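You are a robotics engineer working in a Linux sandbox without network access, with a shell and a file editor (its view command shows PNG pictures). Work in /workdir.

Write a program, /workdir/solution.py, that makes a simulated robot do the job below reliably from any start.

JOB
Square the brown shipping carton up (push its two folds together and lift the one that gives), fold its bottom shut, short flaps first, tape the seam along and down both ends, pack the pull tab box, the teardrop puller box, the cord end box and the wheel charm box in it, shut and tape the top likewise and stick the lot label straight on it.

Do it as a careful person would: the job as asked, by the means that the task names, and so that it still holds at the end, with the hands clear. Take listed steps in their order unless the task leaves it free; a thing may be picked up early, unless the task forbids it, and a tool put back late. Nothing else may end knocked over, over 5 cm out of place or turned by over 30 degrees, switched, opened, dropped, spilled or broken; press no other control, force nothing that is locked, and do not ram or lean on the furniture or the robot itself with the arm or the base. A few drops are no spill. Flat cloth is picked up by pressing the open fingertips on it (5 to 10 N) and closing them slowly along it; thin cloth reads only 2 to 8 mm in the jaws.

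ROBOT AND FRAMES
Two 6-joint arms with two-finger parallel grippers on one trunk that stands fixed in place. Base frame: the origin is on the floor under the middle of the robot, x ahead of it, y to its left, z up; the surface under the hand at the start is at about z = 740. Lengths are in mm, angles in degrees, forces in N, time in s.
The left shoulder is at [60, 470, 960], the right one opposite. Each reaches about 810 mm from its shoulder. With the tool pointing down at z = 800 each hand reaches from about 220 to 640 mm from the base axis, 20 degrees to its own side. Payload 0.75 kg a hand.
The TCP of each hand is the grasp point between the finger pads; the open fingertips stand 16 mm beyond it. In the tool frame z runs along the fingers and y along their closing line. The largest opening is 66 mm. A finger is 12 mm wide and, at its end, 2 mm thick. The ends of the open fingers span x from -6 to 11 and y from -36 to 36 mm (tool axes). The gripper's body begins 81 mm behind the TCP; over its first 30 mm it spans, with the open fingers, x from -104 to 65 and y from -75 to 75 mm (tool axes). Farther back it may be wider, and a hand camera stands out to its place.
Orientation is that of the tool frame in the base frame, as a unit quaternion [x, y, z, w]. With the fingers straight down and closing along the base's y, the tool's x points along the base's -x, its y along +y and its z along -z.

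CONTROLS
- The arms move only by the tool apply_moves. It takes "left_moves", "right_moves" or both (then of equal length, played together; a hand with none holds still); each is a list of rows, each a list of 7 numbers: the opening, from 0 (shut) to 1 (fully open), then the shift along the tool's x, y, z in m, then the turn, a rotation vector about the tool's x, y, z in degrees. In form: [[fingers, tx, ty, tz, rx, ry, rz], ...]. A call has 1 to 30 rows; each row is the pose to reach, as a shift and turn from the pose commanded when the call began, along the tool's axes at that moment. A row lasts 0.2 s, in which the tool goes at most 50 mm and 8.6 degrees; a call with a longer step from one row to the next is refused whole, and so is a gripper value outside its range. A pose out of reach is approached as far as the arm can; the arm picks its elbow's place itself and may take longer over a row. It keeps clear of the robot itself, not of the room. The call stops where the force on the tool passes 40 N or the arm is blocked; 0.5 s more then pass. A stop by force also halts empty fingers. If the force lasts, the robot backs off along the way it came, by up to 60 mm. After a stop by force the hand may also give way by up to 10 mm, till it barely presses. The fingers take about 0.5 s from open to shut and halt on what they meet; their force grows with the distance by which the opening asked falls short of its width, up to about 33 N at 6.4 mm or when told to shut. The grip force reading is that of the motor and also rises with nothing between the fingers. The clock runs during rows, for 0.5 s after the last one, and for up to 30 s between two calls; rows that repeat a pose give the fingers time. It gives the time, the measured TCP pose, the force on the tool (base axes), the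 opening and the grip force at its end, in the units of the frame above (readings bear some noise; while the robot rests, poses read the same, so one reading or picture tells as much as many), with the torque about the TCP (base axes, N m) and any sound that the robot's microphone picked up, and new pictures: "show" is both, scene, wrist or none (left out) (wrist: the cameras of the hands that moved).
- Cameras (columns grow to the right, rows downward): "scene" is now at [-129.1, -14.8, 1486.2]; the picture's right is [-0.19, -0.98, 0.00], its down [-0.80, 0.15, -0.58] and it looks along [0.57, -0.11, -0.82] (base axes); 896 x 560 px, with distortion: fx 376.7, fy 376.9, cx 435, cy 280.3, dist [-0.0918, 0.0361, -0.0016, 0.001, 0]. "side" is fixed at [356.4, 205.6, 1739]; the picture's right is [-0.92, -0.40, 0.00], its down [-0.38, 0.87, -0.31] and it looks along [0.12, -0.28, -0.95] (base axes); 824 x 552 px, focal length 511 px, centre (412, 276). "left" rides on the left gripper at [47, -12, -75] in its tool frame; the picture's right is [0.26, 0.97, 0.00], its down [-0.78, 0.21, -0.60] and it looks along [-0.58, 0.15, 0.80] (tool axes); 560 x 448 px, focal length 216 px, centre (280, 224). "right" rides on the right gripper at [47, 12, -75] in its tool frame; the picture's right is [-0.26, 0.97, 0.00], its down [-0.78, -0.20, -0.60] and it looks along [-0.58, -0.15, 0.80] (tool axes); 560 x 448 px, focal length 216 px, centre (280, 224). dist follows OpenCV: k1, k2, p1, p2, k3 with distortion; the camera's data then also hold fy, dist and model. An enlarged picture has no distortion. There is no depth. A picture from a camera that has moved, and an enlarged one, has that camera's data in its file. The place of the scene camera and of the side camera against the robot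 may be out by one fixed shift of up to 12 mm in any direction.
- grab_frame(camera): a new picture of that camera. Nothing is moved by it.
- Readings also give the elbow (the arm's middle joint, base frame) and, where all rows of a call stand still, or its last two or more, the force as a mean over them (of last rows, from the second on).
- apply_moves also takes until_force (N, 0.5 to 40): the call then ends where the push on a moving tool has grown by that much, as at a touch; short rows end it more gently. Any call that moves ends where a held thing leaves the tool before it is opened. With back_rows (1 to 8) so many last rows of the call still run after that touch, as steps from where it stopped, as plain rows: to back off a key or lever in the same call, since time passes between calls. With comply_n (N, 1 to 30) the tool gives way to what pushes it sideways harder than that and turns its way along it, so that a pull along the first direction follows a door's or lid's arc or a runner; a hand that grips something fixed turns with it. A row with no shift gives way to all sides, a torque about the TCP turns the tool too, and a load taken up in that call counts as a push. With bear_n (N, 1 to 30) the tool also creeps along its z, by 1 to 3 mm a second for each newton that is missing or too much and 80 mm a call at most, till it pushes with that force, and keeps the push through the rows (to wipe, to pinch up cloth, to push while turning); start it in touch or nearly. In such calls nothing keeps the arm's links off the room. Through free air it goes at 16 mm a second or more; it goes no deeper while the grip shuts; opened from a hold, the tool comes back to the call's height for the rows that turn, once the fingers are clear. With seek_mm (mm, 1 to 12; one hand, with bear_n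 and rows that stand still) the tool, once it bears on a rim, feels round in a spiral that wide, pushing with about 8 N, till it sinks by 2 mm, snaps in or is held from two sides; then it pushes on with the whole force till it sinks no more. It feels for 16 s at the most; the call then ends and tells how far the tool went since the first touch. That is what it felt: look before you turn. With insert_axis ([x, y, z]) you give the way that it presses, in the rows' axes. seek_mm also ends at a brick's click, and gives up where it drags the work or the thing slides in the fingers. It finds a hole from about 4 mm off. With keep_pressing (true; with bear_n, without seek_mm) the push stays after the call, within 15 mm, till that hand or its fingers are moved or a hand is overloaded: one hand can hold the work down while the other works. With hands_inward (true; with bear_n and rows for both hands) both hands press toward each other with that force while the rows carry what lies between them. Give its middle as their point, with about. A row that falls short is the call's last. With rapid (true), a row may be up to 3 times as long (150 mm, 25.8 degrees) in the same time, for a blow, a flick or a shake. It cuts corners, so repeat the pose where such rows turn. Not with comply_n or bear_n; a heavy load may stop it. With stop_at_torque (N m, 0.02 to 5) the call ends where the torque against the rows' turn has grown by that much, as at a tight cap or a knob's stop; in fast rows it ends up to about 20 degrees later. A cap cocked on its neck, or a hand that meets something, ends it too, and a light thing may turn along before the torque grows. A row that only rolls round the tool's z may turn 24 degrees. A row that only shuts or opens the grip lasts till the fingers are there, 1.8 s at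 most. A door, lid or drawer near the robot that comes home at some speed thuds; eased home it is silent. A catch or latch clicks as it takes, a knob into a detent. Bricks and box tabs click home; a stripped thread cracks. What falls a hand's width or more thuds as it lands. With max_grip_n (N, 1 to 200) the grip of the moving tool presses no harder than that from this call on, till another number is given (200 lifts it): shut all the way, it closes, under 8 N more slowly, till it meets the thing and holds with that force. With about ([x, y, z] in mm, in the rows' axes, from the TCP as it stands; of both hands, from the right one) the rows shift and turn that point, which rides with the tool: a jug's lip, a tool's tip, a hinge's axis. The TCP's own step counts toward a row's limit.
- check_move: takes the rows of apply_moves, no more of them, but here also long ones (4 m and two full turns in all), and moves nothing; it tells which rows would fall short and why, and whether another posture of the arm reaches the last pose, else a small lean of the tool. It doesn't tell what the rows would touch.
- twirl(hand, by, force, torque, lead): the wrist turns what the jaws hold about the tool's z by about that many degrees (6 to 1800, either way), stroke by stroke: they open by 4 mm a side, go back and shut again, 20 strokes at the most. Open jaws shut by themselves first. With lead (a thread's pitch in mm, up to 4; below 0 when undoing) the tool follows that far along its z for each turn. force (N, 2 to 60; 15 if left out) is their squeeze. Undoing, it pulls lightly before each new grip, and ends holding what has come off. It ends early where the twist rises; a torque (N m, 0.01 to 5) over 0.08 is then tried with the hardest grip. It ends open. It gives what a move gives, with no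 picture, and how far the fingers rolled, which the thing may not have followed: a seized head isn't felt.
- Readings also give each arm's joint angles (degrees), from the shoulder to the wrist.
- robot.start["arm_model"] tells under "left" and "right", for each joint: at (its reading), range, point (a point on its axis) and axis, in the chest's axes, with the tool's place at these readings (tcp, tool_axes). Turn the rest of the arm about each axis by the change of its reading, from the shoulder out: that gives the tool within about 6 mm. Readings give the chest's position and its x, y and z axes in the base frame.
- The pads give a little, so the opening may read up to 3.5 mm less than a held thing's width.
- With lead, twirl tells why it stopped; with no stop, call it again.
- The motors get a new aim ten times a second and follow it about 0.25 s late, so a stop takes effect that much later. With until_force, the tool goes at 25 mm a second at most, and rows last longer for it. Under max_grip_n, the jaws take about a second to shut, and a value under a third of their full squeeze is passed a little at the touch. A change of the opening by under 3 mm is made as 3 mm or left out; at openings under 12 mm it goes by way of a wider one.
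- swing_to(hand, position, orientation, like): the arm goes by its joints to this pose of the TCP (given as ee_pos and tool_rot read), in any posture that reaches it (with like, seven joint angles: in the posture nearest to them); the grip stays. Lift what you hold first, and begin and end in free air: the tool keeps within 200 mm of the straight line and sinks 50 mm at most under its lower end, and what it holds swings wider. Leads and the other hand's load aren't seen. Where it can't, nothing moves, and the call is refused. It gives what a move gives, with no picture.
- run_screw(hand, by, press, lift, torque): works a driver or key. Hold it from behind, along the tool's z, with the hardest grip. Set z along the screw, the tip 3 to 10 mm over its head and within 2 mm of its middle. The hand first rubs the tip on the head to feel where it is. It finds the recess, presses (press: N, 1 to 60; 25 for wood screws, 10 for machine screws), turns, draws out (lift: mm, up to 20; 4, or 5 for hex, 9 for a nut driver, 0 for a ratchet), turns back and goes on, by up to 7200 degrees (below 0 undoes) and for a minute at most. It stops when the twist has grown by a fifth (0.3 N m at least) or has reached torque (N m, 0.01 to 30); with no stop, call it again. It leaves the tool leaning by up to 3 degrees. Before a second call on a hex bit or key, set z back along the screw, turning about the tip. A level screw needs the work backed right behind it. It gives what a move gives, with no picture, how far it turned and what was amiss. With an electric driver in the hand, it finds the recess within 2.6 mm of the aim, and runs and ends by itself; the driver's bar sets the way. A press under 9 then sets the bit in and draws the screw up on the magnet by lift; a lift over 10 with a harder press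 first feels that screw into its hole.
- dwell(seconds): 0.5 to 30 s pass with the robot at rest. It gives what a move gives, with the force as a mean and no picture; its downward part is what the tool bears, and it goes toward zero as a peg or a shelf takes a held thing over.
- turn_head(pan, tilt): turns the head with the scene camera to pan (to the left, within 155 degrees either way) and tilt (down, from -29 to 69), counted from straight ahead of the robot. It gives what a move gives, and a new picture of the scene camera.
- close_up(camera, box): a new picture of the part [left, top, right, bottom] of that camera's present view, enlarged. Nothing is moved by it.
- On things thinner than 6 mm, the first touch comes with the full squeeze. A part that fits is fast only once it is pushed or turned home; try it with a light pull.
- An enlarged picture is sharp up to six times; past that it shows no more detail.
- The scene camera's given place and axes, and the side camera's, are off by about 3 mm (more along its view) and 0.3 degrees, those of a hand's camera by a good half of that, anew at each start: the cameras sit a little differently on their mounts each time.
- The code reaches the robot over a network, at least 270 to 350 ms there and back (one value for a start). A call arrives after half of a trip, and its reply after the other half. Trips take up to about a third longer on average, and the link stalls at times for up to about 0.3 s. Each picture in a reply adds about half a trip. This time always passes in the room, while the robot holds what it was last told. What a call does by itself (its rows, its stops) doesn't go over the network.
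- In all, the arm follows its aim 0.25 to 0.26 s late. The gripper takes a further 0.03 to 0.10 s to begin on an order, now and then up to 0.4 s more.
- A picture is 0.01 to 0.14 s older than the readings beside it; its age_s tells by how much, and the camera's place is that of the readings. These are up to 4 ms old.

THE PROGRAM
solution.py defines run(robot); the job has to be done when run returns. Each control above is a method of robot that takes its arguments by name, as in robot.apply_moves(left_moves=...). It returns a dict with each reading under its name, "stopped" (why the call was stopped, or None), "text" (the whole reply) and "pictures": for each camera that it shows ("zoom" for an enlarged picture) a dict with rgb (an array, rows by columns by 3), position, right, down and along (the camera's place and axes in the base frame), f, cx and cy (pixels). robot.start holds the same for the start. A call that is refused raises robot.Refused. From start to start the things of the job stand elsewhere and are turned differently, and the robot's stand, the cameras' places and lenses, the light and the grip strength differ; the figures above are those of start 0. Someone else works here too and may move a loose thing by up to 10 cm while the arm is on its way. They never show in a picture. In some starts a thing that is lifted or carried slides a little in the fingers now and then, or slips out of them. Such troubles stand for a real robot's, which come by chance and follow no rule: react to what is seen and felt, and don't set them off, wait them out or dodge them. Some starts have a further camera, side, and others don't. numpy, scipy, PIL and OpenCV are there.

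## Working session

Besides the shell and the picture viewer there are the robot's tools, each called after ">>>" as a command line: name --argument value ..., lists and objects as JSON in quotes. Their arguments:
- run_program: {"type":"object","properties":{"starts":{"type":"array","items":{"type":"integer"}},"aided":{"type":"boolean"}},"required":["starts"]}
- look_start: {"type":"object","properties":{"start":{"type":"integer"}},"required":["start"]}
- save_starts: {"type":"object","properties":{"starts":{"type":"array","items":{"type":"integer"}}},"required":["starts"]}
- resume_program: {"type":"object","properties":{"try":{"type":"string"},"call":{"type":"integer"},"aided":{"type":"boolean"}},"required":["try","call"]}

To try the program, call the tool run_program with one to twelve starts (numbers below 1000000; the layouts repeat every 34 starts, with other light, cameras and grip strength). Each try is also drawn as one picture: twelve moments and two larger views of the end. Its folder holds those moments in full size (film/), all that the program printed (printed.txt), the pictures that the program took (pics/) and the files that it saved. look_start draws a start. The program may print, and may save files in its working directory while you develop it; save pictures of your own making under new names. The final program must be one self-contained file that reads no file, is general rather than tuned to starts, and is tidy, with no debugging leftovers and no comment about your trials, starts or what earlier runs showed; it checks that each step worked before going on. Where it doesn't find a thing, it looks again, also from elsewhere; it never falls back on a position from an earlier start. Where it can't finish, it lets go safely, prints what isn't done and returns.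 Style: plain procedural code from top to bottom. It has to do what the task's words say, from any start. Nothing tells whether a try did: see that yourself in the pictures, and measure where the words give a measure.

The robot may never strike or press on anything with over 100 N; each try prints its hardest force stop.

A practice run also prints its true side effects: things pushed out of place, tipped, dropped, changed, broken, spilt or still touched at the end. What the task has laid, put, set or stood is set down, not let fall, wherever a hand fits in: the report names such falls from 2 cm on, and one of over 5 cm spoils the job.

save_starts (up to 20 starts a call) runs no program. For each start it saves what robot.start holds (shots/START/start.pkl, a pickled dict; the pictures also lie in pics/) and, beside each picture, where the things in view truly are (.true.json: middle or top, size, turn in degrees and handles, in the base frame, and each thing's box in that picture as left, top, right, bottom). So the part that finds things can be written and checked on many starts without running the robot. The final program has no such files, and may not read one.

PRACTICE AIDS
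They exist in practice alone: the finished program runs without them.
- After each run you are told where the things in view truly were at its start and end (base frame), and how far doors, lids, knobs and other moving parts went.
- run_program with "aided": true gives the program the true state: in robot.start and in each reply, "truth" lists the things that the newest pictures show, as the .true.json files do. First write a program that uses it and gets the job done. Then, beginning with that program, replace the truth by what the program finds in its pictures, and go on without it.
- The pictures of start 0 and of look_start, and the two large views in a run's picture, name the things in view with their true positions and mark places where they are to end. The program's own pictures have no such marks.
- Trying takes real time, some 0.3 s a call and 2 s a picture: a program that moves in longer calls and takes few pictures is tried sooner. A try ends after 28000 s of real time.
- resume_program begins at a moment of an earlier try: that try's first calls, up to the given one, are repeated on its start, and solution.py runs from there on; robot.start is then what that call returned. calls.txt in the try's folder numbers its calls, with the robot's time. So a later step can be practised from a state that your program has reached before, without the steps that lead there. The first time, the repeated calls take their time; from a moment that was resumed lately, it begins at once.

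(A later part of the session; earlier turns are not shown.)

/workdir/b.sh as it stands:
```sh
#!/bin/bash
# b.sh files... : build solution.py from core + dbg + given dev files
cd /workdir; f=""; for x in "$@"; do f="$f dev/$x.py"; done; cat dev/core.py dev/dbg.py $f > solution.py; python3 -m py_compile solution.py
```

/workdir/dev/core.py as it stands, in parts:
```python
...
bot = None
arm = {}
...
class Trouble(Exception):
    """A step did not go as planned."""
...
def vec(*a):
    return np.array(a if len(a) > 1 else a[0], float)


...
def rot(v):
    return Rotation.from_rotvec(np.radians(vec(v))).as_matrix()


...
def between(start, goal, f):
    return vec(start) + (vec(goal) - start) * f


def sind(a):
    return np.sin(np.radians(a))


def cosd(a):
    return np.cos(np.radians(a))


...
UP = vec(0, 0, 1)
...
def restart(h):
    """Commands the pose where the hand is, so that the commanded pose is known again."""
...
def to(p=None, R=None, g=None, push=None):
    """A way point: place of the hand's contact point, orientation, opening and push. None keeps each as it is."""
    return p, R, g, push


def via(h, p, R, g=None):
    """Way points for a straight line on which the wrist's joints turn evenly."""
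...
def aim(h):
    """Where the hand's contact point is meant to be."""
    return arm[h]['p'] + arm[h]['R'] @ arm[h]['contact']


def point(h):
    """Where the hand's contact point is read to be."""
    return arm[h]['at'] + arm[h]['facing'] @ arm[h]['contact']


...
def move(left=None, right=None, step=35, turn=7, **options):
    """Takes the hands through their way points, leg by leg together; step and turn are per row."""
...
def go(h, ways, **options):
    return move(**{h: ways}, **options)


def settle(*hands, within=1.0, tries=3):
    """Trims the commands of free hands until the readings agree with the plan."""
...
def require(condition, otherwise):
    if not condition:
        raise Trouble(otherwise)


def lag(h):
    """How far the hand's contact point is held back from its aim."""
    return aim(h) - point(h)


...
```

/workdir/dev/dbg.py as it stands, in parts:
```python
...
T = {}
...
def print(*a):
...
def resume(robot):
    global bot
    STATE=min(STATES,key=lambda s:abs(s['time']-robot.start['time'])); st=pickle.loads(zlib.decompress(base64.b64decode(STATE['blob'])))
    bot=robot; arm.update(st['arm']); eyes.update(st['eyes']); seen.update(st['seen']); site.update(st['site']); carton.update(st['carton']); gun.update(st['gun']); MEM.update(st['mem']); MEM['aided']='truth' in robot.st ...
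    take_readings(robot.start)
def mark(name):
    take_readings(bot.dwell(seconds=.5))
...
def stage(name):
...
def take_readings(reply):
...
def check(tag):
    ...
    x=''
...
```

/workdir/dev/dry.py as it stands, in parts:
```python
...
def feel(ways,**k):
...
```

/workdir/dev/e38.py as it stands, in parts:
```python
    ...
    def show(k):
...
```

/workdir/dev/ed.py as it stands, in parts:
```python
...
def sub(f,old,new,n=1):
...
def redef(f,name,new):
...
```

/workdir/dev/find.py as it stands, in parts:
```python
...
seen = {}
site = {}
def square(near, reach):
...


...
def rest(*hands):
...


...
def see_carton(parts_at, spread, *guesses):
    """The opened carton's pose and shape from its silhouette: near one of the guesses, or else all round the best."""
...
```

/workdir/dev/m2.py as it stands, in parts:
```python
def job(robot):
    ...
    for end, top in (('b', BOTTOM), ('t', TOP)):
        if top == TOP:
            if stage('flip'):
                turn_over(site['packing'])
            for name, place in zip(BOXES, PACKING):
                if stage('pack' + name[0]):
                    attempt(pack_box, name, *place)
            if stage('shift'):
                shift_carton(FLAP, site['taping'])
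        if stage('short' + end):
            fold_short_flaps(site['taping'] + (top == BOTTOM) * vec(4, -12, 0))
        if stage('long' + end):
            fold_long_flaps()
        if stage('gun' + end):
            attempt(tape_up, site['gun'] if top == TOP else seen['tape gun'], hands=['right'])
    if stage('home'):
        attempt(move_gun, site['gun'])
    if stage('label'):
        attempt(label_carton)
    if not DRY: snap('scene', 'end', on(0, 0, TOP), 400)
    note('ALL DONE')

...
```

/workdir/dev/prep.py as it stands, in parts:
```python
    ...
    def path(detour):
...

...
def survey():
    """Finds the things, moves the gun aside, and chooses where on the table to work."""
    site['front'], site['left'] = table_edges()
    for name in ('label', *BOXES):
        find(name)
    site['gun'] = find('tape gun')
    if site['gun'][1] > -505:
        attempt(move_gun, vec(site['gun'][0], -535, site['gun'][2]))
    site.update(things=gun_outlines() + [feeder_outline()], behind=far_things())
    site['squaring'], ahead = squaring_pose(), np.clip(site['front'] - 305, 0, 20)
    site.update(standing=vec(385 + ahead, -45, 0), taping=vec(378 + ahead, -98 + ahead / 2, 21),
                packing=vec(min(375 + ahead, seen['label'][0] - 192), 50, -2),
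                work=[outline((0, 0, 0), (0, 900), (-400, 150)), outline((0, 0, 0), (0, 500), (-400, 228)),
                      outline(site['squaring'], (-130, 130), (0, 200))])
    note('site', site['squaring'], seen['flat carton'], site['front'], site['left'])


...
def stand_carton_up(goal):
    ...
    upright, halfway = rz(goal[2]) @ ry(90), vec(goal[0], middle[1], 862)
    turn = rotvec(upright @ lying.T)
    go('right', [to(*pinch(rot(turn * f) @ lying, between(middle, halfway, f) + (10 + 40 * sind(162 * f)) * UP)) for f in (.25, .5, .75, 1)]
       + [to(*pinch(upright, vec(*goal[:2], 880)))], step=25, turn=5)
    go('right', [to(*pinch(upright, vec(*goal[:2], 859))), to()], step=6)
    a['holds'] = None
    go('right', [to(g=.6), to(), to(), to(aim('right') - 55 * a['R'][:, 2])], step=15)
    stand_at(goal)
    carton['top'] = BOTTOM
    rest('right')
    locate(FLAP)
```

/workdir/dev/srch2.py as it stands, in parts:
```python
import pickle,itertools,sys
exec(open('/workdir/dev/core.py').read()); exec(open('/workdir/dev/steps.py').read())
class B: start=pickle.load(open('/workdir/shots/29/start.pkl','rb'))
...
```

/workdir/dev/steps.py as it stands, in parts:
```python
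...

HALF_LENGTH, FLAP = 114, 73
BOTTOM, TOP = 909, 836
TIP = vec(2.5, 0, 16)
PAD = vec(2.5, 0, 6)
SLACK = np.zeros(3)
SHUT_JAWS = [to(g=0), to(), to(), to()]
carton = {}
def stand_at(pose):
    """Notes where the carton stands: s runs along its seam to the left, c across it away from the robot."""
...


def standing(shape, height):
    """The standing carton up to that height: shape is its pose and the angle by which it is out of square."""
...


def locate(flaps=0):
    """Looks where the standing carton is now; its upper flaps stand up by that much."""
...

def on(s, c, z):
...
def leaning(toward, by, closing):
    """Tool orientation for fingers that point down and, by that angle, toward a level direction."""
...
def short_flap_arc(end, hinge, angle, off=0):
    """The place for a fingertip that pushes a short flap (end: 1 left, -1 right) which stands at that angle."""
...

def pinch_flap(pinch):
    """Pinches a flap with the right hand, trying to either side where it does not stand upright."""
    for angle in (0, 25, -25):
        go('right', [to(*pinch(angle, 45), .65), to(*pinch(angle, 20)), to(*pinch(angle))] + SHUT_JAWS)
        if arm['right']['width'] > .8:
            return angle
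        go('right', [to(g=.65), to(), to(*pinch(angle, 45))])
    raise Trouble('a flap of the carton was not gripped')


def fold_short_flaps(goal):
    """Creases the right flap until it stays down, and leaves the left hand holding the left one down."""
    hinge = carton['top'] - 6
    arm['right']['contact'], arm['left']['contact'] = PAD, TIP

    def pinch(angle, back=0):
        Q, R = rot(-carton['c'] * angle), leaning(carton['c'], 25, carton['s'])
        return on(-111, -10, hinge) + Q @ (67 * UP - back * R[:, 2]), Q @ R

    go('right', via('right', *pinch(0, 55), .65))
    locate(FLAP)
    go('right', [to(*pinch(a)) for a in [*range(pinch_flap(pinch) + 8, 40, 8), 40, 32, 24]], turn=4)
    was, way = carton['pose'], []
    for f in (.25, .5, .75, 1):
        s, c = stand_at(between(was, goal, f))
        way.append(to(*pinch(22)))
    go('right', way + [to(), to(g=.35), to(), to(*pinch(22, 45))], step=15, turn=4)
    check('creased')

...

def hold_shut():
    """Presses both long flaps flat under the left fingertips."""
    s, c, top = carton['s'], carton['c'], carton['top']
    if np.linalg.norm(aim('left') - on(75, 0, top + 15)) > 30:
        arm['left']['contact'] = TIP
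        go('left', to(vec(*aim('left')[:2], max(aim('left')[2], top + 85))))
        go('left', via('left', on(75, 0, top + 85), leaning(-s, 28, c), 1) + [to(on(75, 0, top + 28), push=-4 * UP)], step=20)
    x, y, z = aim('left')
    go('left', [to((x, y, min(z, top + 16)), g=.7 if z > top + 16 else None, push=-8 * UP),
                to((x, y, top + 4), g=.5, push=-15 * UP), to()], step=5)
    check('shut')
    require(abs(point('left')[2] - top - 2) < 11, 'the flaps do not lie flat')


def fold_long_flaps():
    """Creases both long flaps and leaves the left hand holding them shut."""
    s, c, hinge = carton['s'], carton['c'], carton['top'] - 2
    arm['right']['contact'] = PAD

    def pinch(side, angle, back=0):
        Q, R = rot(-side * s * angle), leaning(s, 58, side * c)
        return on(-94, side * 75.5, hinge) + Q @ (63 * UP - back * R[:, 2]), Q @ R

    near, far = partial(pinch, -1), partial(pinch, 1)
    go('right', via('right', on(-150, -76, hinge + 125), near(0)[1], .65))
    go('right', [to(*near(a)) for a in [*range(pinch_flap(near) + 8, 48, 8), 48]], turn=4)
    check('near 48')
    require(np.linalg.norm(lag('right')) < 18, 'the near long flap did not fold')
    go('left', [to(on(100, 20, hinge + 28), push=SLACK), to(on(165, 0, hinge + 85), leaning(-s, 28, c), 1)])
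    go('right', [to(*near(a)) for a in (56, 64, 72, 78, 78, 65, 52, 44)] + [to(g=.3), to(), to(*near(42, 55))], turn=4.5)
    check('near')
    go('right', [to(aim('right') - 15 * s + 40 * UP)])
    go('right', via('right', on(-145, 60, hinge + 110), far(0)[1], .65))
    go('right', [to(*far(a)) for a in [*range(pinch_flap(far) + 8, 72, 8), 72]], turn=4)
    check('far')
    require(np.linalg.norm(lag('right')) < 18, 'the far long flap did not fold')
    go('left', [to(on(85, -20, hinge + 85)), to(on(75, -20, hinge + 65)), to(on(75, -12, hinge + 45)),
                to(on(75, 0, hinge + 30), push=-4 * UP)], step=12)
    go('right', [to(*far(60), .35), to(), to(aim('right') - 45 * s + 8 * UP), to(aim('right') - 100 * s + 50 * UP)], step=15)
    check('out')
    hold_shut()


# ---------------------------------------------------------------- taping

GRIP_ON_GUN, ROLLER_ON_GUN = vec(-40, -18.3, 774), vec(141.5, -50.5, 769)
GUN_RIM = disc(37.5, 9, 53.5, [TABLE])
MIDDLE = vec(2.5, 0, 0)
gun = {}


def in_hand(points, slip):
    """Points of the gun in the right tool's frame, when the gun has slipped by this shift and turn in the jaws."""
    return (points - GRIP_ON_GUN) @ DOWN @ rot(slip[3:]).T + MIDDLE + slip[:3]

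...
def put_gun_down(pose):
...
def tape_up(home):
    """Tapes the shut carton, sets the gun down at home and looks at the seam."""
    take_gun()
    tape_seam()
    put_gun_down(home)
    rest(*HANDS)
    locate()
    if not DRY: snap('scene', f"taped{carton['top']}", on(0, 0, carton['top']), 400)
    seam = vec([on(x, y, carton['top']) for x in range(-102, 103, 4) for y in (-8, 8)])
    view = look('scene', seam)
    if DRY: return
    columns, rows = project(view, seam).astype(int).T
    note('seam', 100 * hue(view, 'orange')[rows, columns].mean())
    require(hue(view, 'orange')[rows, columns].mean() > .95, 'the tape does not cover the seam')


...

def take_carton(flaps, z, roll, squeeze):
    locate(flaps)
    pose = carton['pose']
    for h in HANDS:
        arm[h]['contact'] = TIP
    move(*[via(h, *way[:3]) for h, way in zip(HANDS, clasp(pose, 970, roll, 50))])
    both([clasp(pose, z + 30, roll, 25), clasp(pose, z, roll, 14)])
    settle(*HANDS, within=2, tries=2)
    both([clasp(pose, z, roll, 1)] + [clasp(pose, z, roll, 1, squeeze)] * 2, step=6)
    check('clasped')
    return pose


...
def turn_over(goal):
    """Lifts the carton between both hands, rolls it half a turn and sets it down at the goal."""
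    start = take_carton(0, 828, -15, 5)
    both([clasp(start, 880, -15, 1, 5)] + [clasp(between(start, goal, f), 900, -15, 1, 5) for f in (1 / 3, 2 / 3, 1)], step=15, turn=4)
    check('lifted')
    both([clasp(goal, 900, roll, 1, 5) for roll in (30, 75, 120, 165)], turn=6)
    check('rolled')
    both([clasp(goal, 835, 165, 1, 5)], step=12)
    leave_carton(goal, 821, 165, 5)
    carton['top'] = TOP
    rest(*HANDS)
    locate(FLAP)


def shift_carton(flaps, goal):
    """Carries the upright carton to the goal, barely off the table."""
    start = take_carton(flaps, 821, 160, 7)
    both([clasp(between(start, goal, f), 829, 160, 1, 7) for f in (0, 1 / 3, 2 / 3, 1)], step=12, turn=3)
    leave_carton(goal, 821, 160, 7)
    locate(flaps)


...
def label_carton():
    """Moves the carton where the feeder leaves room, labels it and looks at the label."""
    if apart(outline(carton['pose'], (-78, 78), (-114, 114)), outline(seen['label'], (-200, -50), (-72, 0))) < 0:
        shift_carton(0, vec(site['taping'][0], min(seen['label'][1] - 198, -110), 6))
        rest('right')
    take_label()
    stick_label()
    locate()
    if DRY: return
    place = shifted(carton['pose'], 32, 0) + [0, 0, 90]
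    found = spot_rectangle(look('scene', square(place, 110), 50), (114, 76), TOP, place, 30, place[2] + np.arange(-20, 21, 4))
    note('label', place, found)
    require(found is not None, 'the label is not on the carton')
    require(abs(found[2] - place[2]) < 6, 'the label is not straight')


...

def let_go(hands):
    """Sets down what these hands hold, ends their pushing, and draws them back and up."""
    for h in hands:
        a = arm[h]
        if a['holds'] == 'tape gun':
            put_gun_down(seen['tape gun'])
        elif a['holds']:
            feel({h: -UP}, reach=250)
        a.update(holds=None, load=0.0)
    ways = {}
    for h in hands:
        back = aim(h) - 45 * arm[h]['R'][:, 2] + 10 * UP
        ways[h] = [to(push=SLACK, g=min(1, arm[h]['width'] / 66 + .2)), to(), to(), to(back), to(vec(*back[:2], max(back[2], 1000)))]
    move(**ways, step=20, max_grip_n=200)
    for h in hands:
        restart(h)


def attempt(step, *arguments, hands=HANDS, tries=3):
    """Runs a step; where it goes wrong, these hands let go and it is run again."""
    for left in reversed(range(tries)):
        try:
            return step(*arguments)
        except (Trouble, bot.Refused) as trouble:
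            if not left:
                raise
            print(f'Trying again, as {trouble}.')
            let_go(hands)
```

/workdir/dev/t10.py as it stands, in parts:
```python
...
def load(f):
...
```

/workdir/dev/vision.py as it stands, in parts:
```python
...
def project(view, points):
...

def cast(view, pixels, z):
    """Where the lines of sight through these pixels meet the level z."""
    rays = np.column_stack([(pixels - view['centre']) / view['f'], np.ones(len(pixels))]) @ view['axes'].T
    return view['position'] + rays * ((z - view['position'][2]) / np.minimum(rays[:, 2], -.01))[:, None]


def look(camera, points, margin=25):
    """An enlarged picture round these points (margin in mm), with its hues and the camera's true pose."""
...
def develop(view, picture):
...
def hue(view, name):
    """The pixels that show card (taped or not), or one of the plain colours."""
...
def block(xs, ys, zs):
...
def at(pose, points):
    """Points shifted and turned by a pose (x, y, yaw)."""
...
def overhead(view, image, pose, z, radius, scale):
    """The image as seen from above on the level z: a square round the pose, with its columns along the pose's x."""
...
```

View /workdir/v/a.png

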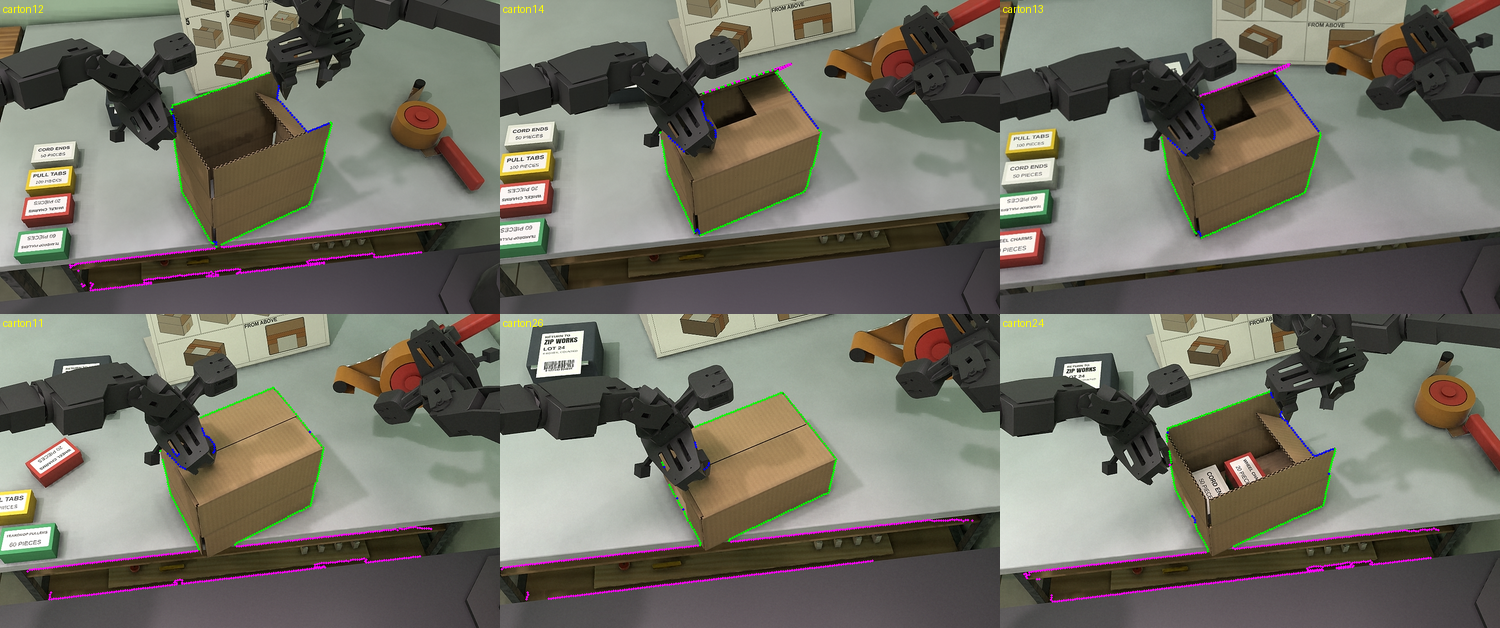

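```bash
cd /workdir; cat dev/offl.py dev/ol.py; cat dev/t15.py; sed -n 1,80p dev/dry.py
```

```text
import pickle,sys
exec(open('/workdir/dev/core.py').read())
np.set_printoptions(precision=0,suppress=True,linewidth=200)
class Fake: pass
def offline(s=29):
    f=Fake(); f.start=pickle.load(open(f'/workdir/shots/{s}/start.pkl','rb')); start_arms(f)
    for h in HANDS: adopt(h)
def trace(h,poses,contact=(0,0,0),q=None,show=True):
    """poses: list of (point,R); interpolates from the start posture"""
    a=arm[h]; q=a['angles'].copy() if q is None else vec(q); p,R=forward(h,q)[:2]; c=vec(contact); p=p+R@c; out=[]
    for k,(p1,R1) in enumerate(poses):
        p1=vec(p1); n=int(max(np.linalg.norm(p1-p)/20,np.linalg.norm(rotvec(R.T@R1))/5))+1; worst=0; jump=0
        for f in np.arange(1,n+1)/n:
            Rf=R@rot(rotvec(R.T@R1)*f); q1,m=inverse(h,p+(p1-p)*f-Rf@c,Rf,q); jump=max(jump,np.abs(q1-q).max()); q=q1; worst=max(worst,m)
        p,R=p1,R1; out.append(q)
        if show: print(h[0],k,'p',p,'J',q,'wrist',p-R@c-200*R[:,2],f'miss {worst:.0f} jump {jump:.0f}')
    return out
import pickle,numpy as np,cv2,sys,json,glob
from PIL import Image
exec(open('/workdir/dev/core.py').read())
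np.set_printoptions(precision=1,suppress=True,linewidth=200)
_s=open('/workdir/dev/dbg.py').read(); exec('def dproj'+_s.split('def dproj')[1].split('def dsave')[0])
def sheet(ims,cols,width=1400,name='/workdir/v/a.png'):
    h=max(i.shape[0] for i in ims); w=max(i.shape[1] for i in ims)
    ims=[np.pad(i,((0,h-i.shape[0]),(0,w-i.shape[1]),(0,0))) for i in ims]; ims+=[ims[0]*0]*(-len(ims)%cols)
    m=np.vstack([np.hstack(ims[i:i+cols]) for i in range(0,len(ims),cols)])
    Image.fromarray(m).resize((width,int(width*m.shape[0]/m.shape[1])),Image.LANCZOS).save(name)
def loadcal(s,run='063'):
    D=pickle.load(open(f'/workdir/runs/{run}_start{s}/cal.pkl','rb'))
    for d in D:
        if 'pic' in d: d['pic']['rgb']=cv2.imdecode(d['pic']['rgb'],1)
    return D
def fitin(im,w,h):
    k=min(w/im.shape[1],h/im.shape[0]); return cv2.resize(im,None,fx=k,fy=k,interpolation=cv2.INTER_AREA)
def rectify(c,o,ex,ey,xr,yr,s=3,grid=20):
    xs=np.arange(xr[0],xr[1],1/s); ys=np.arange(yr[1],yr[0],-1/s)
    X,Y=np.meshgrid(xs,ys); P=vec(o)+X.reshape(-1,1)*vec(ex)+Y.reshape(-1,1)*vec(ey)
    uv=dproj(c,P).reshape(X.shape+(2,)).astype(np.float32)-0.5
    im=cv2.remap(c['rgb'],uv[...,0],uv[...,1],cv2.INTER_CUBIC)
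    if grid:
        ov=im.copy()
        for x in range(int(np.ceil(xr[0]/grid)*grid),int(xr[1]),grid):
            u=int((x-xr[0])*s); cv2.line(ov,(u,0),(u,im.shape[0]),(0,255,255),1); cv2.putText(im,str(x),(u+1,10),0,.35,(255,255,0),1); cv2.putText(ov,str(x),(u+1,10),0,.35,(255,255,0),1)
        for y in range(int(np.ceil(yr[0]/grid)*grid),int(yr[1]),grid):
            v=int((yr[1]-y)*s); cv2.line(ov,(0,v),(im.shape[1],v),(0,255,255),1); cv2.putText(im,str(y),(0,v-1),0,.35,(255,255,0),1); cv2.putText(ov,str(y),(0,v-1),0,.35,(255,255,0),1)
        im=cv2.addWeighted(im,.8,ov,.2,0)
    return im
exec(open('/workdir/dev/t14.py').read().split("if __name__=='__main__':\n    v=pic")[0])
import zlib,base64
st=pickle.loads(zlib.decompress(base64.b64decode(json.loads(open('/workdir/runs/067_start6/marks.txt').readline().split(' ',1)[1])['blob'])))
v=pic('/workdir/runs/067_start6/pics/154_zoom.png'); e=st['eyes']['scene']; v.update(position=e['position'],axes=e['axes']); near=st['seen']['cord end box']; print(near)
for dx in (0,.5,1,1.5):
    p,c=bright_rectangle(v,v['white'],(90,52),774,near+[dx,dx,0],16,2,range(0,180,4)); print(p,'%.2f'%c,*bright_rectangle(v,v['white'],(90,52),774,p,5,.5,p[2]+np.arange(-4,4.1,.5)))
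o=overhead(v,v['white'],near,774,60,.5); print((np.exp(o[120,20:42])).round().astype(int),np.exp(o[120,200:222]).round().astype(int)); print(np.exp(o[58:80,50]).round().astype(int),np.exp(o[162:184,50]).round().astype(int))
print()
for n,reach,nr in (('158',16,near),('154',16,near),('159',16,near),('163',300,(420,200))):
    v=pic(f'/workdir/runs/067_start6/pics/{n}_zoom.png'); print(n,spot_box(v,nr,reach,None),[ '%.2f'%bright_rectangle(v,v['white'],s,774,nr,reach,2,range(0,180,4))[1] for s in((90,52),(77,39))])
"""dry.py [start]: plays solution.py on a kinematic stand-in; prints per-call joint margins where they are poor"""
import sys,pickle,builtins,traceback,numpy as np
G={'__name__':'sol'}; exec(compile(open('/workdir/solution.py').read(),'solution.py','exec'),G); globals().update({k:v for k,v in G.items() if k not in('print','__name__')})
VERB='-v' in sys.argv
sys.path.insert(0,'/workdir/dev'); from sweep import cloud; CL=cloud(.5)[::3]
class Dry:
    class Refused(Exception): pass
    def __init__(s,st):
        s.start=st; s.q={h:vec(st[h+'_joint angles'])[JOINTS] for h in HANDS}; s.t=0; s.g={h:1 for h in HANDS}; s.cmd={}
        start_arms(s)
    def reply(s):
        r={'stopped':None,'text':'heard: rip','time':s.t,'chest position':s.start['chest position']}
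        for h in HANDS:
            p,R=forward(h,s.q[h])[:2]
            r.update({h+'_ee_pos':p,h+'_tool_rot':Rotation.from_matrix(R).as_quat(),h+'_joint angles':np.insert(s.q[h],2,0),h+'_wrist_force':np.zeros(3),h+'_torque':np.zeros(3),h+'_gripper_width':max(66*s.g[h],51 if getattr(s,'grip',0)==14 and h=='left' else 21 if arm[h]['contact'] is G['MIDDLE'] else 3),h+'_gripper_force':0})
        return r
    def line(s): return ' '.join([f'{f.name}:{f.lineno}' for f in traceback.extract_stack() if f.filename=='solution.py' and f.lineno>OFFS and f.name not in('run','job','both')][-2:])
    def apply_moves(s,**k):
        s.grip=k.get('max_grip_n',getattr(s,'grip',0))
        for h in HANDS:
            if h+'_moves' not in k: continue
            p0,R0=s.cmd[h]; Q=[s.q[h]]; miss=0
            for r in k[h+'_moves']:
                s.cmd[h]=p0+R0@vec(r[1:4])*1000,R0@rot(r[4:]); s.g[h]=r[0]; q,m=inverse(h,*s.cmd[h],Q[-1]); Q.append(q); miss=max(miss,m)
            Q=vec(Q); s.q[h]=Q[-1]; lo,hi=arm[h]['range']; mar=np.minimum(Q-lo,hi-Q).min(0); jump=np.abs(np.diff(Q,axis=0)).max()
            bad=[f'miss {miss:.0f}']*int(miss>1)+[f'elbow {Q[:,2].min():.0f}']*int(Q[:,2].min()<38)+[f'pitch {np.abs(Q[:,4]).min():.0f}']*int(np.abs(Q[:,4]).min()<13)+[f'j{mar.argmin()} margin {mar.min():.0f}']*int(mar.min()<5)+[f'jump {jump:.0f}']*int(jump>22)
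            P=np.vstack([CL@(R0@rot(r[4:])).T+p0+R0@vec(r[1:4])*1000 for r in k[h+'_moves']]); P=P[P[:,2]<843]; bad+=[f'plate {P[:,0].min():.0f}'] if len(P) and P[:,0].min()<183 else []
            if arm[h]['holds']=='tape gun':
                zz=[-(R0@rot(r[4:]))[2,2] for r in k[h+'_moves'] if (p0+R0@vec(r[1:4])*1000)[2]>850]; bad+=[f'steep {max(zz):.2f}'] if zz and max(zz)>.52 else []
            if bad or VERB: print('L',s.line(),h[0],aim(h).round(),Q[-1].round(),*bad)
        s.t+=.2*len(r)+1; return s.reply()
    def swing_to(s,hand,position,orientation,like=None):
        s.cmd[hand]=vec(position),Rotation.from_quat(orientation).as_matrix(); s.q[hand],m=inverse(hand,*s.cmd[hand],vec(like)[JOINTS])
        if m>1 or VERB: print('L',s.line(),'swing',hand,s.q[hand].round(),round(m))
        return s.reply()
    def dwell(s,seconds): return s.reply()
OFFS=open('/workdir/solution.py').read().split('# ---- end of aids')[0].count('\n')+1+(2 if 'STATES' in G else 0)
G['DRY']=True; G['print']=lambda *a:None
for n in ('snap','mark','others','angs','rep','note'): G[n]=lambda *a,**k:None
G['carton_pose']=lambda show=True:G['EXPECT']
def feel(ways,**k):
    for h in ways: G['move'](**{h:to(vec(*aim(h)[:2],744 if k.get('hold')==5 else 740))}); arm[h]['at']=arm[h]['p'].copy(); arm[h]['facing']=arm[h]['R']
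    return True
G['feel']=feel; G['lag']=lambda h:np.zeros(3); G['require']=lambda *a:None
L=pickle.load(open('/workdir/dev/layouts.pkl','rb'))
if 'find' in G:
    G['find']=lambda name,hand=None:seen[name]
    G['glance']=lambda name,cam,near:near
    def sg(): gun['slip']=np.zeros(6); return 0
    G['see_gun_in_hand']=sg; G['look']=G['spot_rectangle']=G['keepview']=lambda *a:None
    G['see_carton']=lambda parts,spread,guess:vec(guess)
    G['in_carton']=lambda name:name in PACKED; PACKED=set(); sl=G['slide_box']
    def slide(name): was=seen[name]; sl(name); print('SLIDE',name,was.round(),seen[name].round())
    G['slide_box']=slide
    G['far_things']=lambda:vec([(seen["label"][0]+45,y) for y in np.arange(-450,-140,20)+seen["label"][1]])
    def fr(tag,goal=None):
        if tag=='dragged': seen['flat carton']=goal
    G['flat_report']=fr
st=pickle.load(open('/workdir/shots/29/start.pkl','rb'))
for n in [int(a) for a in sys.argv[1:] if a.isdigit()] or [29]:
    print('== layout',n)
    if 'find' in G: carton.clear(); seen.clear(); seen.update({k:v.copy() for k,v in L[n].items() if k in THINGS}); G['table_edges']=lambda:L[n]['edges']
    try: G['run'](Dry(st))
    except Trouble as e: print('TROUBLE',e)
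    if 'find' in G and VERB: print({k[:4]:v.round().tolist() for k,v in seen.items()})
```

```bash
cd /workdir; python3 - <<'E'
import sys; sys.path.insert(0,'dev')
from ed import *
f='steps'
sub(f,'''HALF_LENGTH, FLAP = 114, 73
''','''HALF_LENGTH = 114
FLAPS = {'left': ((-70.5, 70.5), (108, 112)), 'right': ((-70.5, 70.5), (-112, -108)),
         'near': ((-77.5, -73.5), (-107.5, 107.5)), 'far': ((73.5, 77.5), (-107.5, 107.5))}
''')
redef(f,'standing','''def standing(shape):
    """The standing carton and its upright flaps: shape is its pose and the angle by which it is out of square."""
    top = carton['top']
    body = np.vstack([block((-77.5, 77.5), (-107.5, 107.5), (741, top - 1)), block((-70.5, 70.5), (-112, 112), (741, top - 1)),
                      block((-77.5, 77.5), (-111, 111), (top - 92, top - 4))])
    parts = [body] + [block(*FLAPS[name], (top - 4, top + 72)) for name in FLAPS if name not in carton['bent']]
    return [at(shape, part + np.outer(part[:, 0], [0, sind(shape[3]), 0])) for part in parts]
''')
redef(f,'locate','''def locate():
    """Looks where the standing carton is now."""
    directions = stand_at(see_carton(standing, [40, 40, 15, 4], np.r_[carton['pose'], 0])[:3])
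    check('located')
    return directions
''')
E
cat > dev/t16.py <<'E'
import pickle,glob,sys,builtins
for f in ('core','vision','find','steps','prep'): exec(open(f'/workdir/dev/{f}.py').read())
np.set_printoptions(precision=1,suppress=True,linewidth=200)
def loadview(p):
    d=pickle.load(open(p,'rb')); v=dict(d); im=cv2.imdecode(d['png'],1)
    return develop(v,dict(rgb=im,f=d['f'],cx=d['centre'][0],cy=d['centre'][1]))
res=[]
def noteview(tag,view,mask,parts,shape,support,guess): res.append((shape,support))
if __name__=='__main__':
  for run,n,top,bent in [('075_start29',6,909,{}),('075_start29',7,909,{}),('075_start29',8,909,{}),('075_start29',9,909,{'right':1}),('075_start29',16,836,{}),('075_start29',18,836,{}),('075_start29',22,836,{}),('075_start29',24,836,{'right':1}),('075_start6',6,909,{}),('075_start6',8,909,{}),('075_start6',9,909,{'right':1}),('075_start0',7,909,{}),('075_start0',9,909,{'right':1})]:
    v=loadview(f'/workdir/runs/{run}/carton{n:02d}.pkl'); look=lambda *a:v; carton.update(top=top,bent=bent); T=v['truth']
    see_carton(standing,[40,40,15,4],T['guess']); t=T.get('C inside') or {}
    print(run,n,'old',T['pose'],'new',res[-1][0],'%.2f'%res[-1][1],'true',t.get('top'),t.get('yaw'))
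E
python3 dev/t16.py
```

```text
075_start29 6 old [386.3 -41.    0.   -3.2] new [386.3 -41.1   0.   -3.2] 1.08 true [385.0, -39.0, 901.0] -90.0
075_start29 7 old [386.4 -41.1  -0.1  -3.2] new [386.3 -41.   -0.1  -3. ] 0.92 true [385.0, -39.0, 901.0] -90.0
075_start29 8 old [380.7 -97.1  21.4  -1.2] new [380.7 -97.1  21.5  -1. ] 0.86 true [379.0, -99.0, 901.0] -69.0
075_start29 9 old [380.  -96.7  23.   -2.3] new [379.8 -96.6  22.8  -2.1] 0.85 true [378.0, -97.0, 901.0] -67.0
075_start29 16 old [374.3  49.4  -3.5   1.4] new [374.2  49.4  -3.4   1.3] 1.12 true [374.0, 50.0, 748.0] -94.0
075_start29 18 old [373.7  49.4  -3.2   1.4] new [373.7  49.5  -3.1   1.3] 1.10 true [374.0, 50.0, 748.0] -93.0
075_start29 22 old [380.3 -87.8  20.    1. ] new [380.4 -88.   19.9   1.4] 0.83 true None None
075_start29 24 old [380.  -88.4  19.8   1.1] new [379.8 -88.2  19.6   1.5] 0.80 true None None
075_start6 6 old [385.2 -48.3   0.5  -2.2] new [385.2 -48.4   0.4  -2.2] 0.93 true [387.0, -45.0, 901.0] -90.0
075_start6 8 old [384.4 -94.8  19.5  -0.1] new [384.5 -94.9  19.5   0. ] 0.86 true [387.0, -95.0, 901.0] -71.0
075_start6 9 old [385.5 -98.8  20.7  -1.2] new [385.  -98.6  20.4  -0.9] 0.75 true [387.0, -98.0, 901.0] -70.0
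075_start0 7 old [386.1 -45.6  -0.5  -2.6] new [386.1 -45.4  -0.4  -2.5] 0.86 true [388.0, -39.0, 901.0] -91.0
075_start0 9 old [381.2 -97.1  22.6  -2.8] new [380.8 -96.9  22.5  -2.5] 0.79 true [381.0, -91.0, 901.0] -68.0
```

```bash
cd /workdir; python3 - <<'E'
import sys,re; sys.path.insert(0,'dev')
from ed import *
f='steps'
redef(f,'pinch_flap','''def pinch_flap(name, pinch):
    """Pinches a flap with the right hand, trying also to either side of where it should stand. Gives its angle."""
    for angle in (carton['bent'].get(name, 0) + off for off in (0, 25, -25)):
        go('right', [to(*pinch(angle, 45), .65), to(*pinch(angle, 20)), to(*pinch(angle))] + SHUT_JAWS)
        if arm['right']['width'] > .8:
            return angle
        go('right', [to(g=.65), to(), to(*pinch(angle, 45))])
    raise Trouble(f'the {name} flap was not gripped')
''')
redef(f,'fold_short_flaps','''def bend_right_flap(goal):
    """Bends the right flap in a pinch, which does not shear the carton, and draws the carton to the goal by it."""
    def pinch(angle, back=0):
        Q, R = rot(-carton['c'] * angle), leaning(carton['c'], 25, carton['s'])
        return on(-111, -10, carton['top'] - 6) + Q @ (67 * UP - back * R[:, 2]), Q @ R

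    arm['right']['contact'] = PAD
    go('right', via('right', *pinch(0, 55), .65))
    locate()
    go('right', [to(*pinch(a)) for a in [*range(pinch_flap('right', pinch) + 8, 40, 8), 40, 32, 24]], turn=4)
    was, way, carton['bent']['right'] = carton['pose'], [], 15
    for f in (.25, .5, .75, 1):
        stand_at(between(was, goal, f))
        way.append(to(*pinch(22)))
    go('right', way + [to(), to(g=.35), to(), to(*pinch(22, 45))], step=15, turn=4)
    check('creased')


def fold_short_flaps():
    """Creases the right flap until it stays down, and leaves the left hand holding the left one down."""
    s, c, hinge, bent = carton['s'], carton['c'], carton['top'] - 6, carton['bent']
    arm['right']['contact'] = arm['left']['contact'] = TIP
    move(via('left', on(175, 0, hinge + 70), leaning(-s, 28, c), 1), via('right', on(-150, 0, hinge + 120), leaning(s, 50, -c), 1))
    s, c = locate()
    if bent['right'] < 50:
        move([to(on(135, 0, hinge - 5)), to(on(120, 0, hinge - 5))],
             [to(short_flap_arc(-1, hinge, 10, 25)), to(short_flap_arc(-1, hinge, 18, 4))], step=20)
        pushes = [(a, 3 * cosd(a) * s) for a in (30, 45, 60, 75, 90)]
        move([to(push=-f / 2) for a, f in pushes],
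             [to(short_flap_arc(-1, hinge, a), push=f - 4 * sind(a) * UP) for a, f in pushes] + [to()], step=8)
        check('pushed')
        move([to(push=SLACK), to(aim('left') + 15 * s)], [to(short_flap_arc(-1, hinge, 70, 10), push=SLACK), to(on(-100, 0, hinge + 85))])
        bent['right'] = 50
    move([to(g=0), to(short_flap_arc(1, hinge, 0, 10) + 20 * c)], [to(on(-100, 0, hinge + 85)), to(R=leaning(c, 10, s))])
    for along in (-100, -106, -94):
        s, c = locate()
        go('right', to(on(along, 0, hinge + 60)))
        settle('right', within=2)
        go('right', [to(on(along, 0, hinge + 20)), to(on(along + 3, 0, hinge - 23)), to()], step=12)
        note('straddle', lag('right'))
        if lag('right')[2] > -14:
            break
        go('right', [to(on(along, 0, hinge + 20)), to(on(along, 0, hinge + 85))], step=20)
    else:
        raise Trouble('the right flap could not be creased')
    go('right', [to(on(-109, 0, hinge - 23), g=14 / 66), to(), to()], step=12)
    check('straddled')
    go('right', [to(g=.5), to(on(-88, 0, hinge - 20), g=.8)], step=8)
    pushes = [(a, 4 * cosd(a) * s) for a in (0, 15, 30, 45, 60, 75, 92)]
    move([to(short_flap_arc(1, hinge, a) + 20 * c, push=-f - 3 * sind(a) * UP) for a, f in pushes] + [to()],
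         [to(push=f) for a, f in pushes], step=8)
    check('left pushed')
    bent['left'] = 50
    require(np.linalg.norm(lag('left')) < 20, 'the left flap did not fold')
    go('right', [to(on(-92, 0, hinge - 20), g=1, push=SLACK), to(), to(on(-92, 0, hinge + 95))], step=20)
    check('shorts')
''')
redef(f,'hold_shut','''def gapes():
    """Tells whether the hole between the short flaps shows, as it does unless the long ones lie flat."""
    if DRY: return False
    hole, beside = (vec([on(s, c, carton['top'] - 4) for c in range(26, 56, 2)]) for s in (-26, -50))
    view = look('scene', np.vstack([hole, beside]))
    dark = sample(view, view['light'], hole) < .7 * sample(view, view['light'], beside)
    note('gapes', 100 * np.median(sample(view, view['light'], hole) / sample(view, view['light'], beside)), 100 * sample(view, hue(view, 'card'), hole).mean())
    return np.mean(dark | ~sample(view, hue(view, 'card'), hole)) > .6


def hold_shut():
    """Presses both long flaps flat under the left fingertips."""
    s, c, top = carton['s'], carton['c'], carton['top']
    if np.linalg.norm(aim('left') - on(75, 0, top + 15)) > 30:
        arm['left']['contact'] = TIP
        go('left', to(vec(*aim('left')[:2], max(aim('left')[2], top + 85))))
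        go('left', via('left', on(75, 0, top + 85), leaning(-s, 28, c), 1) + [to(on(75, 0, top + 28), push=-4 * UP)], step=20)
    x, y, z = aim('left')
    go('left', [to((x, y, min(z, top + 16)), g=.7 if z > top + 16 else None, push=-8 * UP),
                to((x, y, top + 4), g=.5, push=-15 * UP), to()], step=5)
    check('shut')
    locate()
    require(abs(point('left')[2] - top - 2) < 11 and not gapes(), 'the flaps do not lie flat')
''')
redef(f,'fold_long_flaps','''def fold_long_flaps():
    """Creases the long flaps in a pinch and hands one after the other over to the left fingers, which hold them shut."""
    hinge, bent = carton['top'] - 2, carton['bent']
    arm['right']['contact'], arm['left']['contact'] = PAD, TIP

    def pinch(side, angle, back=0):
        Q, R = rot(-side * carton['s'] * angle), leaning(carton['s'], 58, side * carton['c'])
        return on(-94, side * 75.5, hinge) + Q @ (63 * UP - back * R[:, 2]), Q @ R

    near, far = partial(pinch, -1), partial(pinch, 1)
    go('right', via('right', on(-150, -76, hinge + 125), near(0)[1], .65))
    s, c = locate()
    go('right', [to(*near(a)) for a in [*range(pinch_flap('near', near) + 8, 48, 8), 48]], turn=4)
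    check('near 48')
    require(np.linalg.norm(lag('right')) < 18, 'the near flap did not fold')
    bent['near'] = 38
    off_flap = [to(on(100, 20, hinge + 28), push=SLACK), to(on(165, 0, hinge + 85))]
    go('left', off_flap if arm['left']['push'].any() else via('left', on(165, 0, hinge + 85), leaning(-s, 28, c), 0))
    go('right', [to(*near(a)) for a in (56, 64, 72, 78, 78, 68)], turn=4.5)
    go('left', [to(on(80, -36, hinge + 70), leaning(-s, 28, c)), to(on(75, -36, hinge + 35)), to()], step=20)
    settle('left', within=2.5, tries=2)
    go('right', [to(*near(60)), to(*near(53)), to(g=.3), to(), to(*near(52, 55))], turn=4.5)
    check('near')
    go('right', [to(aim('right') - 15 * s + 40 * UP)])
    go('right', via('right', on(-145, 60, hinge + 110), far(0)[1], .65))
    s, c = locate()
    go('right', [to(*far(a)) for a in [*range(pinch_flap('far', far) + 8, 72, 8), 72]], turn=4)
    check('far')
    bent['far'] = 35
    require(np.linalg.norm(lag('right')) < 18, 'the far flap did not fold')
    go('left', [to(on(75, 36 * (g - 1), hinge + 37), g=g) for g in (.2, .4, .6, .8, 1)] + [to(), to(on(75, 0, hinge + 28), push=-4 * UP)], step=12)
    check('both')
    go('right', [to(*far(62), .35), to(), to(aim('right') - 45 * s + 8 * UP), to(aim('right') - 100 * s + 50 * UP)], step=15)
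    check('out')
    hold_shut()


def shut_flaps(goal):
    """Folds the flaps that are still to be folded, the short ones first."""
    if 'right' not in carton['bent']:
        bend_right_flap(goal)
    if 'near' not in carton['bent']:
        fold_short_flaps()
    fold_long_flaps()
''')
s=open('dev/steps.py').read()
s=s.replace('locate(FLAP)','locate()').replace('locate(flaps)','locate()').replace('def take_carton(flaps, ','def take_carton(').replace('take_carton(0, ','take_carton(').replace('take_carton(flaps, ','take_carton(').replace('def shift_carton(flaps, ','def shift_carton(').replace('shift_carton(0, ','shift_carton(')
s=s.replace("    carton['top'] = TOP\n","    carton.update(top=TOP, bent={})\n")
s=s.replace("""    columns, rows = project(view, seam).astype(int).T
    note('seam', 100 * hue(view, 'orange')[rows, columns].mean())
    require(hue(view, 'orange')[rows, columns].mean() > .95,""","""    note('seam', 100 * sample(view, hue(view, 'orange'), seam).mean())
    require(sample(view, hue(view, 'orange'), seam).mean() > .95,""")
open('dev/steps.py','w').write(s)
sub('prep',"    carton['top'] = BOTTOM\n    rest('right')\n    locate(FLAP)","    carton.update(top=BOTTOM, bent={})\n    rest('right')\n    locate()")
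sub('vision','''def cast(view''','''def sample(view, image, points):
    """What an image of this view holds where these points show."""
    columns, rows = np.clip(project(view, points).astype(int), 0, vec(image.shape[::-1]).astype(int) - 1).T
    return image[rows, columns]


def cast(view''')
redef(f,'let_go','''def let_go(hands):
    """Sets down what these hands hold, ends their pushing, and draws them back and up."""
    for h in hands:
        a = arm[h]
        try:
            if a['holds'] == 'tape gun':
                put_gun_down(seen['tape gun'])
            elif a['holds']:
                feel({h: -UP}, reach=250)
        except (Trouble, bot.Refused) as trouble:
            print(f'The {a["holds"]} could not be set down gently, as {trouble}.')
        a.update(holds=None, load=0.0)
    for _ in range(3):
        ways = {}
        for h in hands:
            a = arm[h]
            back = aim(h) - 45 * a['R'][:, 2] + 10 * UP
            opening = min(1, a['width'] / 66 + .2) if a['width'] > .5 else None
            ways[h] = [to(push=SLACK), to(), to(g=opening), to(), to(), to(back), to(vec(*back[:2], max(back[2], 1000)))]
            if aim(h)[2] > 1000:
                ways[h] = ways[h][:5]
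        try:
            move(**ways, step=20, max_grip_n=200)
            break
        except (Trouble, bot.Refused) as trouble:
            print(f'The hands were held up, as {trouble}.')
    for h in hands:
        restart(h)
''')
sub('m2',"""        if stage('short' + end):
            fold_short_flaps(site['taping'] + (top == BOTTOM) * vec(4, -12, 0))
        if stage('long' + end):
            fold_long_flaps()
""","""        if stage('short' + end):
            attempt(shut_flaps, site['taping'] + (top == BOTTOM) * vec(4, -12, 0))
""")
sub('m2','shift_carton(FLAP, ','shift_carton(')
sub('dbg',"    take_readings(robot.start)\ndef mark","    if carton: carton.setdefault('bent',{})\n    take_readings(robot.start)\ndef mark")
E
grep -n "FLAP\b" dev/{steps,prep,m2}.py; cat >> dev/t16.py <<'E'
  def note(*a): print(*a)
  DRY=False
  for run,n,top in [('080_start44',14,909),('080_start52',13,909),('075_start29',11,909),('075_start29',26,836),('075_start6',11,909),('075_start0',13,909),('075_start29',29,836)]:
    v=loadview(f'/workdir/runs/{run}/carton{n:02d}.pkl'); look=lambda *a:v; carton.update(top=top,bent=dict.fromkeys(FLAPS))
    g=[l for l in open(f'/workdir/runs/{run}/out.txt') if f'carton{n:02d}' in l][0].split('[')[2].split(']')[0]; stand_at(vec(list(map(float,g.split())))[:3]); print(run,n,gapes())
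E
python3 dev/t16.py | tail -14; ./b.sh vision find steps prep m2; python3 dev/dry.py 29 10
```

```text
gapes 82.91094 66.66666666666666
080_start44 14 False
gapes 78.2025 60.0
080_start52 13 False
gapes 99.539345 100.0
075_start29 11 False
gapes 102.398575 100.0
075_start29 26 False
gapes 99.09977 100.0
075_start6 11 False
gapes 99.58933 100.0
075_start0 13 False
gapes 103.41269 100.0
075_start29 29 False
== layout 29
SLIDE cord end box [ 557.  146. -133.] [ 507.  146. -133.]
L attempt:1550 stand_carton_up:2013 r [462. -45. 988.] [ 39.  33.  57.  24.  70. -56.] jump 23
== layout 10
L park_box:1837 slide_box:1826 l [529.   7. 864.] [45. 53. 36. -2. 66.  4.] elbow 36
SLIDE cord end box [549.  47. -13.] [529.   7. -13.]
L take_box:1769 hover:875 l [529.   7. 864.] [45. 53. 36. -2. 66.  4.] elbow 36
L take_box:1769 hover:876 l [484.  17. 820.] [ 54.  45.  71. -35.  41.  63.] elbow 36
L attempt:1550 stand_carton_up:2013 r [462. -45. 988.] [ 39.  33.  57.  24.  70. -56.] jump 28
```

```bash
cd /workdir; cat > dev/t17.py <<'E'
exec(open('/workdir/dev/t16.py').read().split("if __name__")[0])
from PIL import Image
ims=[]
for run,n,top in [('080_start44',14,909),('080_start52',13,909),('075_start29',11,909),('075_start29',26,836),('075_start6',11,909),('075_start0',13,909)]:
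    v=loadview(f'/workdir/runs/{run}/carton{n:02d}.pkl'); carton.update(top=top,bent=dict.fromkeys(FLAPS))
    g=[l for l in open(f'/workdir/runs/{run}/out.txt') if f'carton{n:02d}' in l][0].split('[')[2].split(']')[0]; stand_at(vec(list(map(float,g.split())))[:3])
    ims.append(np.dstack([overhead(v,v['rgb'][...,k],carton['pose']+[0,0,90],top-4,120,1) for k in range(3)]).clip(0,255).astype(np.uint8))
    print(run,[int(np.median(sample(v,v['light'],vec([on(s,c,top-4) for c in range(10,56,2)])))) for s in range(-80,41,10)])
Image.fromarray(np.hstack(ims)).save('/workdir/v/a.png')
E
python3 dev/t17.py
```

```text
080_start44 [67, 71, 63, 67, 69, 20, 42, 48, 47, 49, 49, 47, 55]
080_start52 [71, 71, 64, 69, 69, 18, 40, 47, 46, 49, 49, 48, 61]
075_start29 [142, 141, 143, 141, 138, 139, 140, 137, 134, 132, 107, 104, 52]
075_start29 [143, 144, 142, 145, 147, 145, 146, 149, 145, 140, 139, 114, 104]
075_start6 [105, 103, 104, 103, 102, 103, 102, 100, 100, 100, 78, 74, 37]
075_start0 [108, 106, 107, 107, 104, 104, 106, 105, 103, 104, 99, 80, 77]
```

View /workdir/v/a.png

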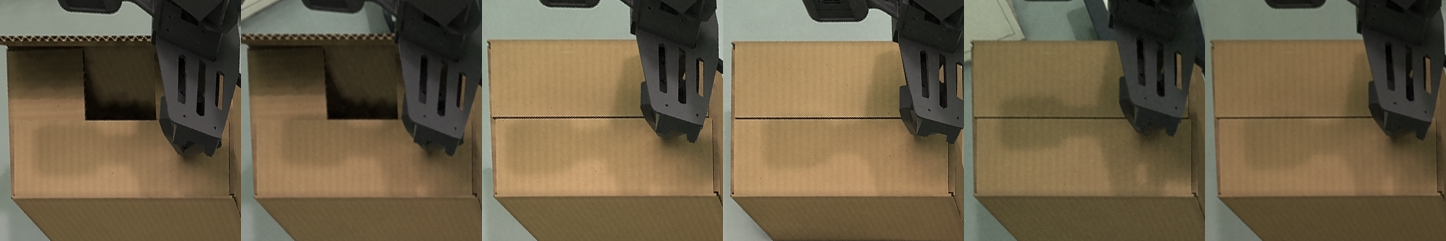

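```bash
cd /workdir; python3 - <<'E'
import sys,re; sys.path.insert(0,'dev')
from ed import *
redef('steps','gapes','''def gapes():
    """Tells whether the hole between the short flaps shows, as it does unless the long ones lie flat."""
    if DRY: return False
    far, near = (vec([on(s, side * c, carton['top']) for s in range(-32, -4, 3) for c in range(10, 52, 3)]) for side in (1, -1))
    view = look('scene', np.vstack([far, near]))
    dark = sample(view, view['light'], far) < .6 * np.median(sample(view, view['light'], near))
    note('gapes', 100 * np.median(sample(view, view['light'], far)) / np.median(sample(view, view['light'], near)), 100 * sample(view, hue(view, 'card'), far).mean())
    return np.mean(dark | ~sample(view, hue(view, 'card'), far)) > .4
''')
E
python3 dev/t16.py | tail -14; ./r.sh UNTIL=gunb 080_start{44,52}:shortb
```

```text
gapes 33.331333 57.14285714285714
080_start44 14 True
gapes 31.32945 50.0
080_start52 13 True
gapes 100.17249 100.0
075_start29 11 False
gapes 110.27782 100.0
075_start29 26 False
gapes 88.20306 100.0
075_start6 11 False
gapes 100.87206 100.0
075_start0 13 False
gapes 98.104996 100.0
075_start29 29 False
080_start44 ['240 477.7 s dwell']
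080_start52 ['212 409.9 s dwell']
```

```bash
cd /workdir; ./b.sh vision find steps prep m2
```

```text
(no output)
```

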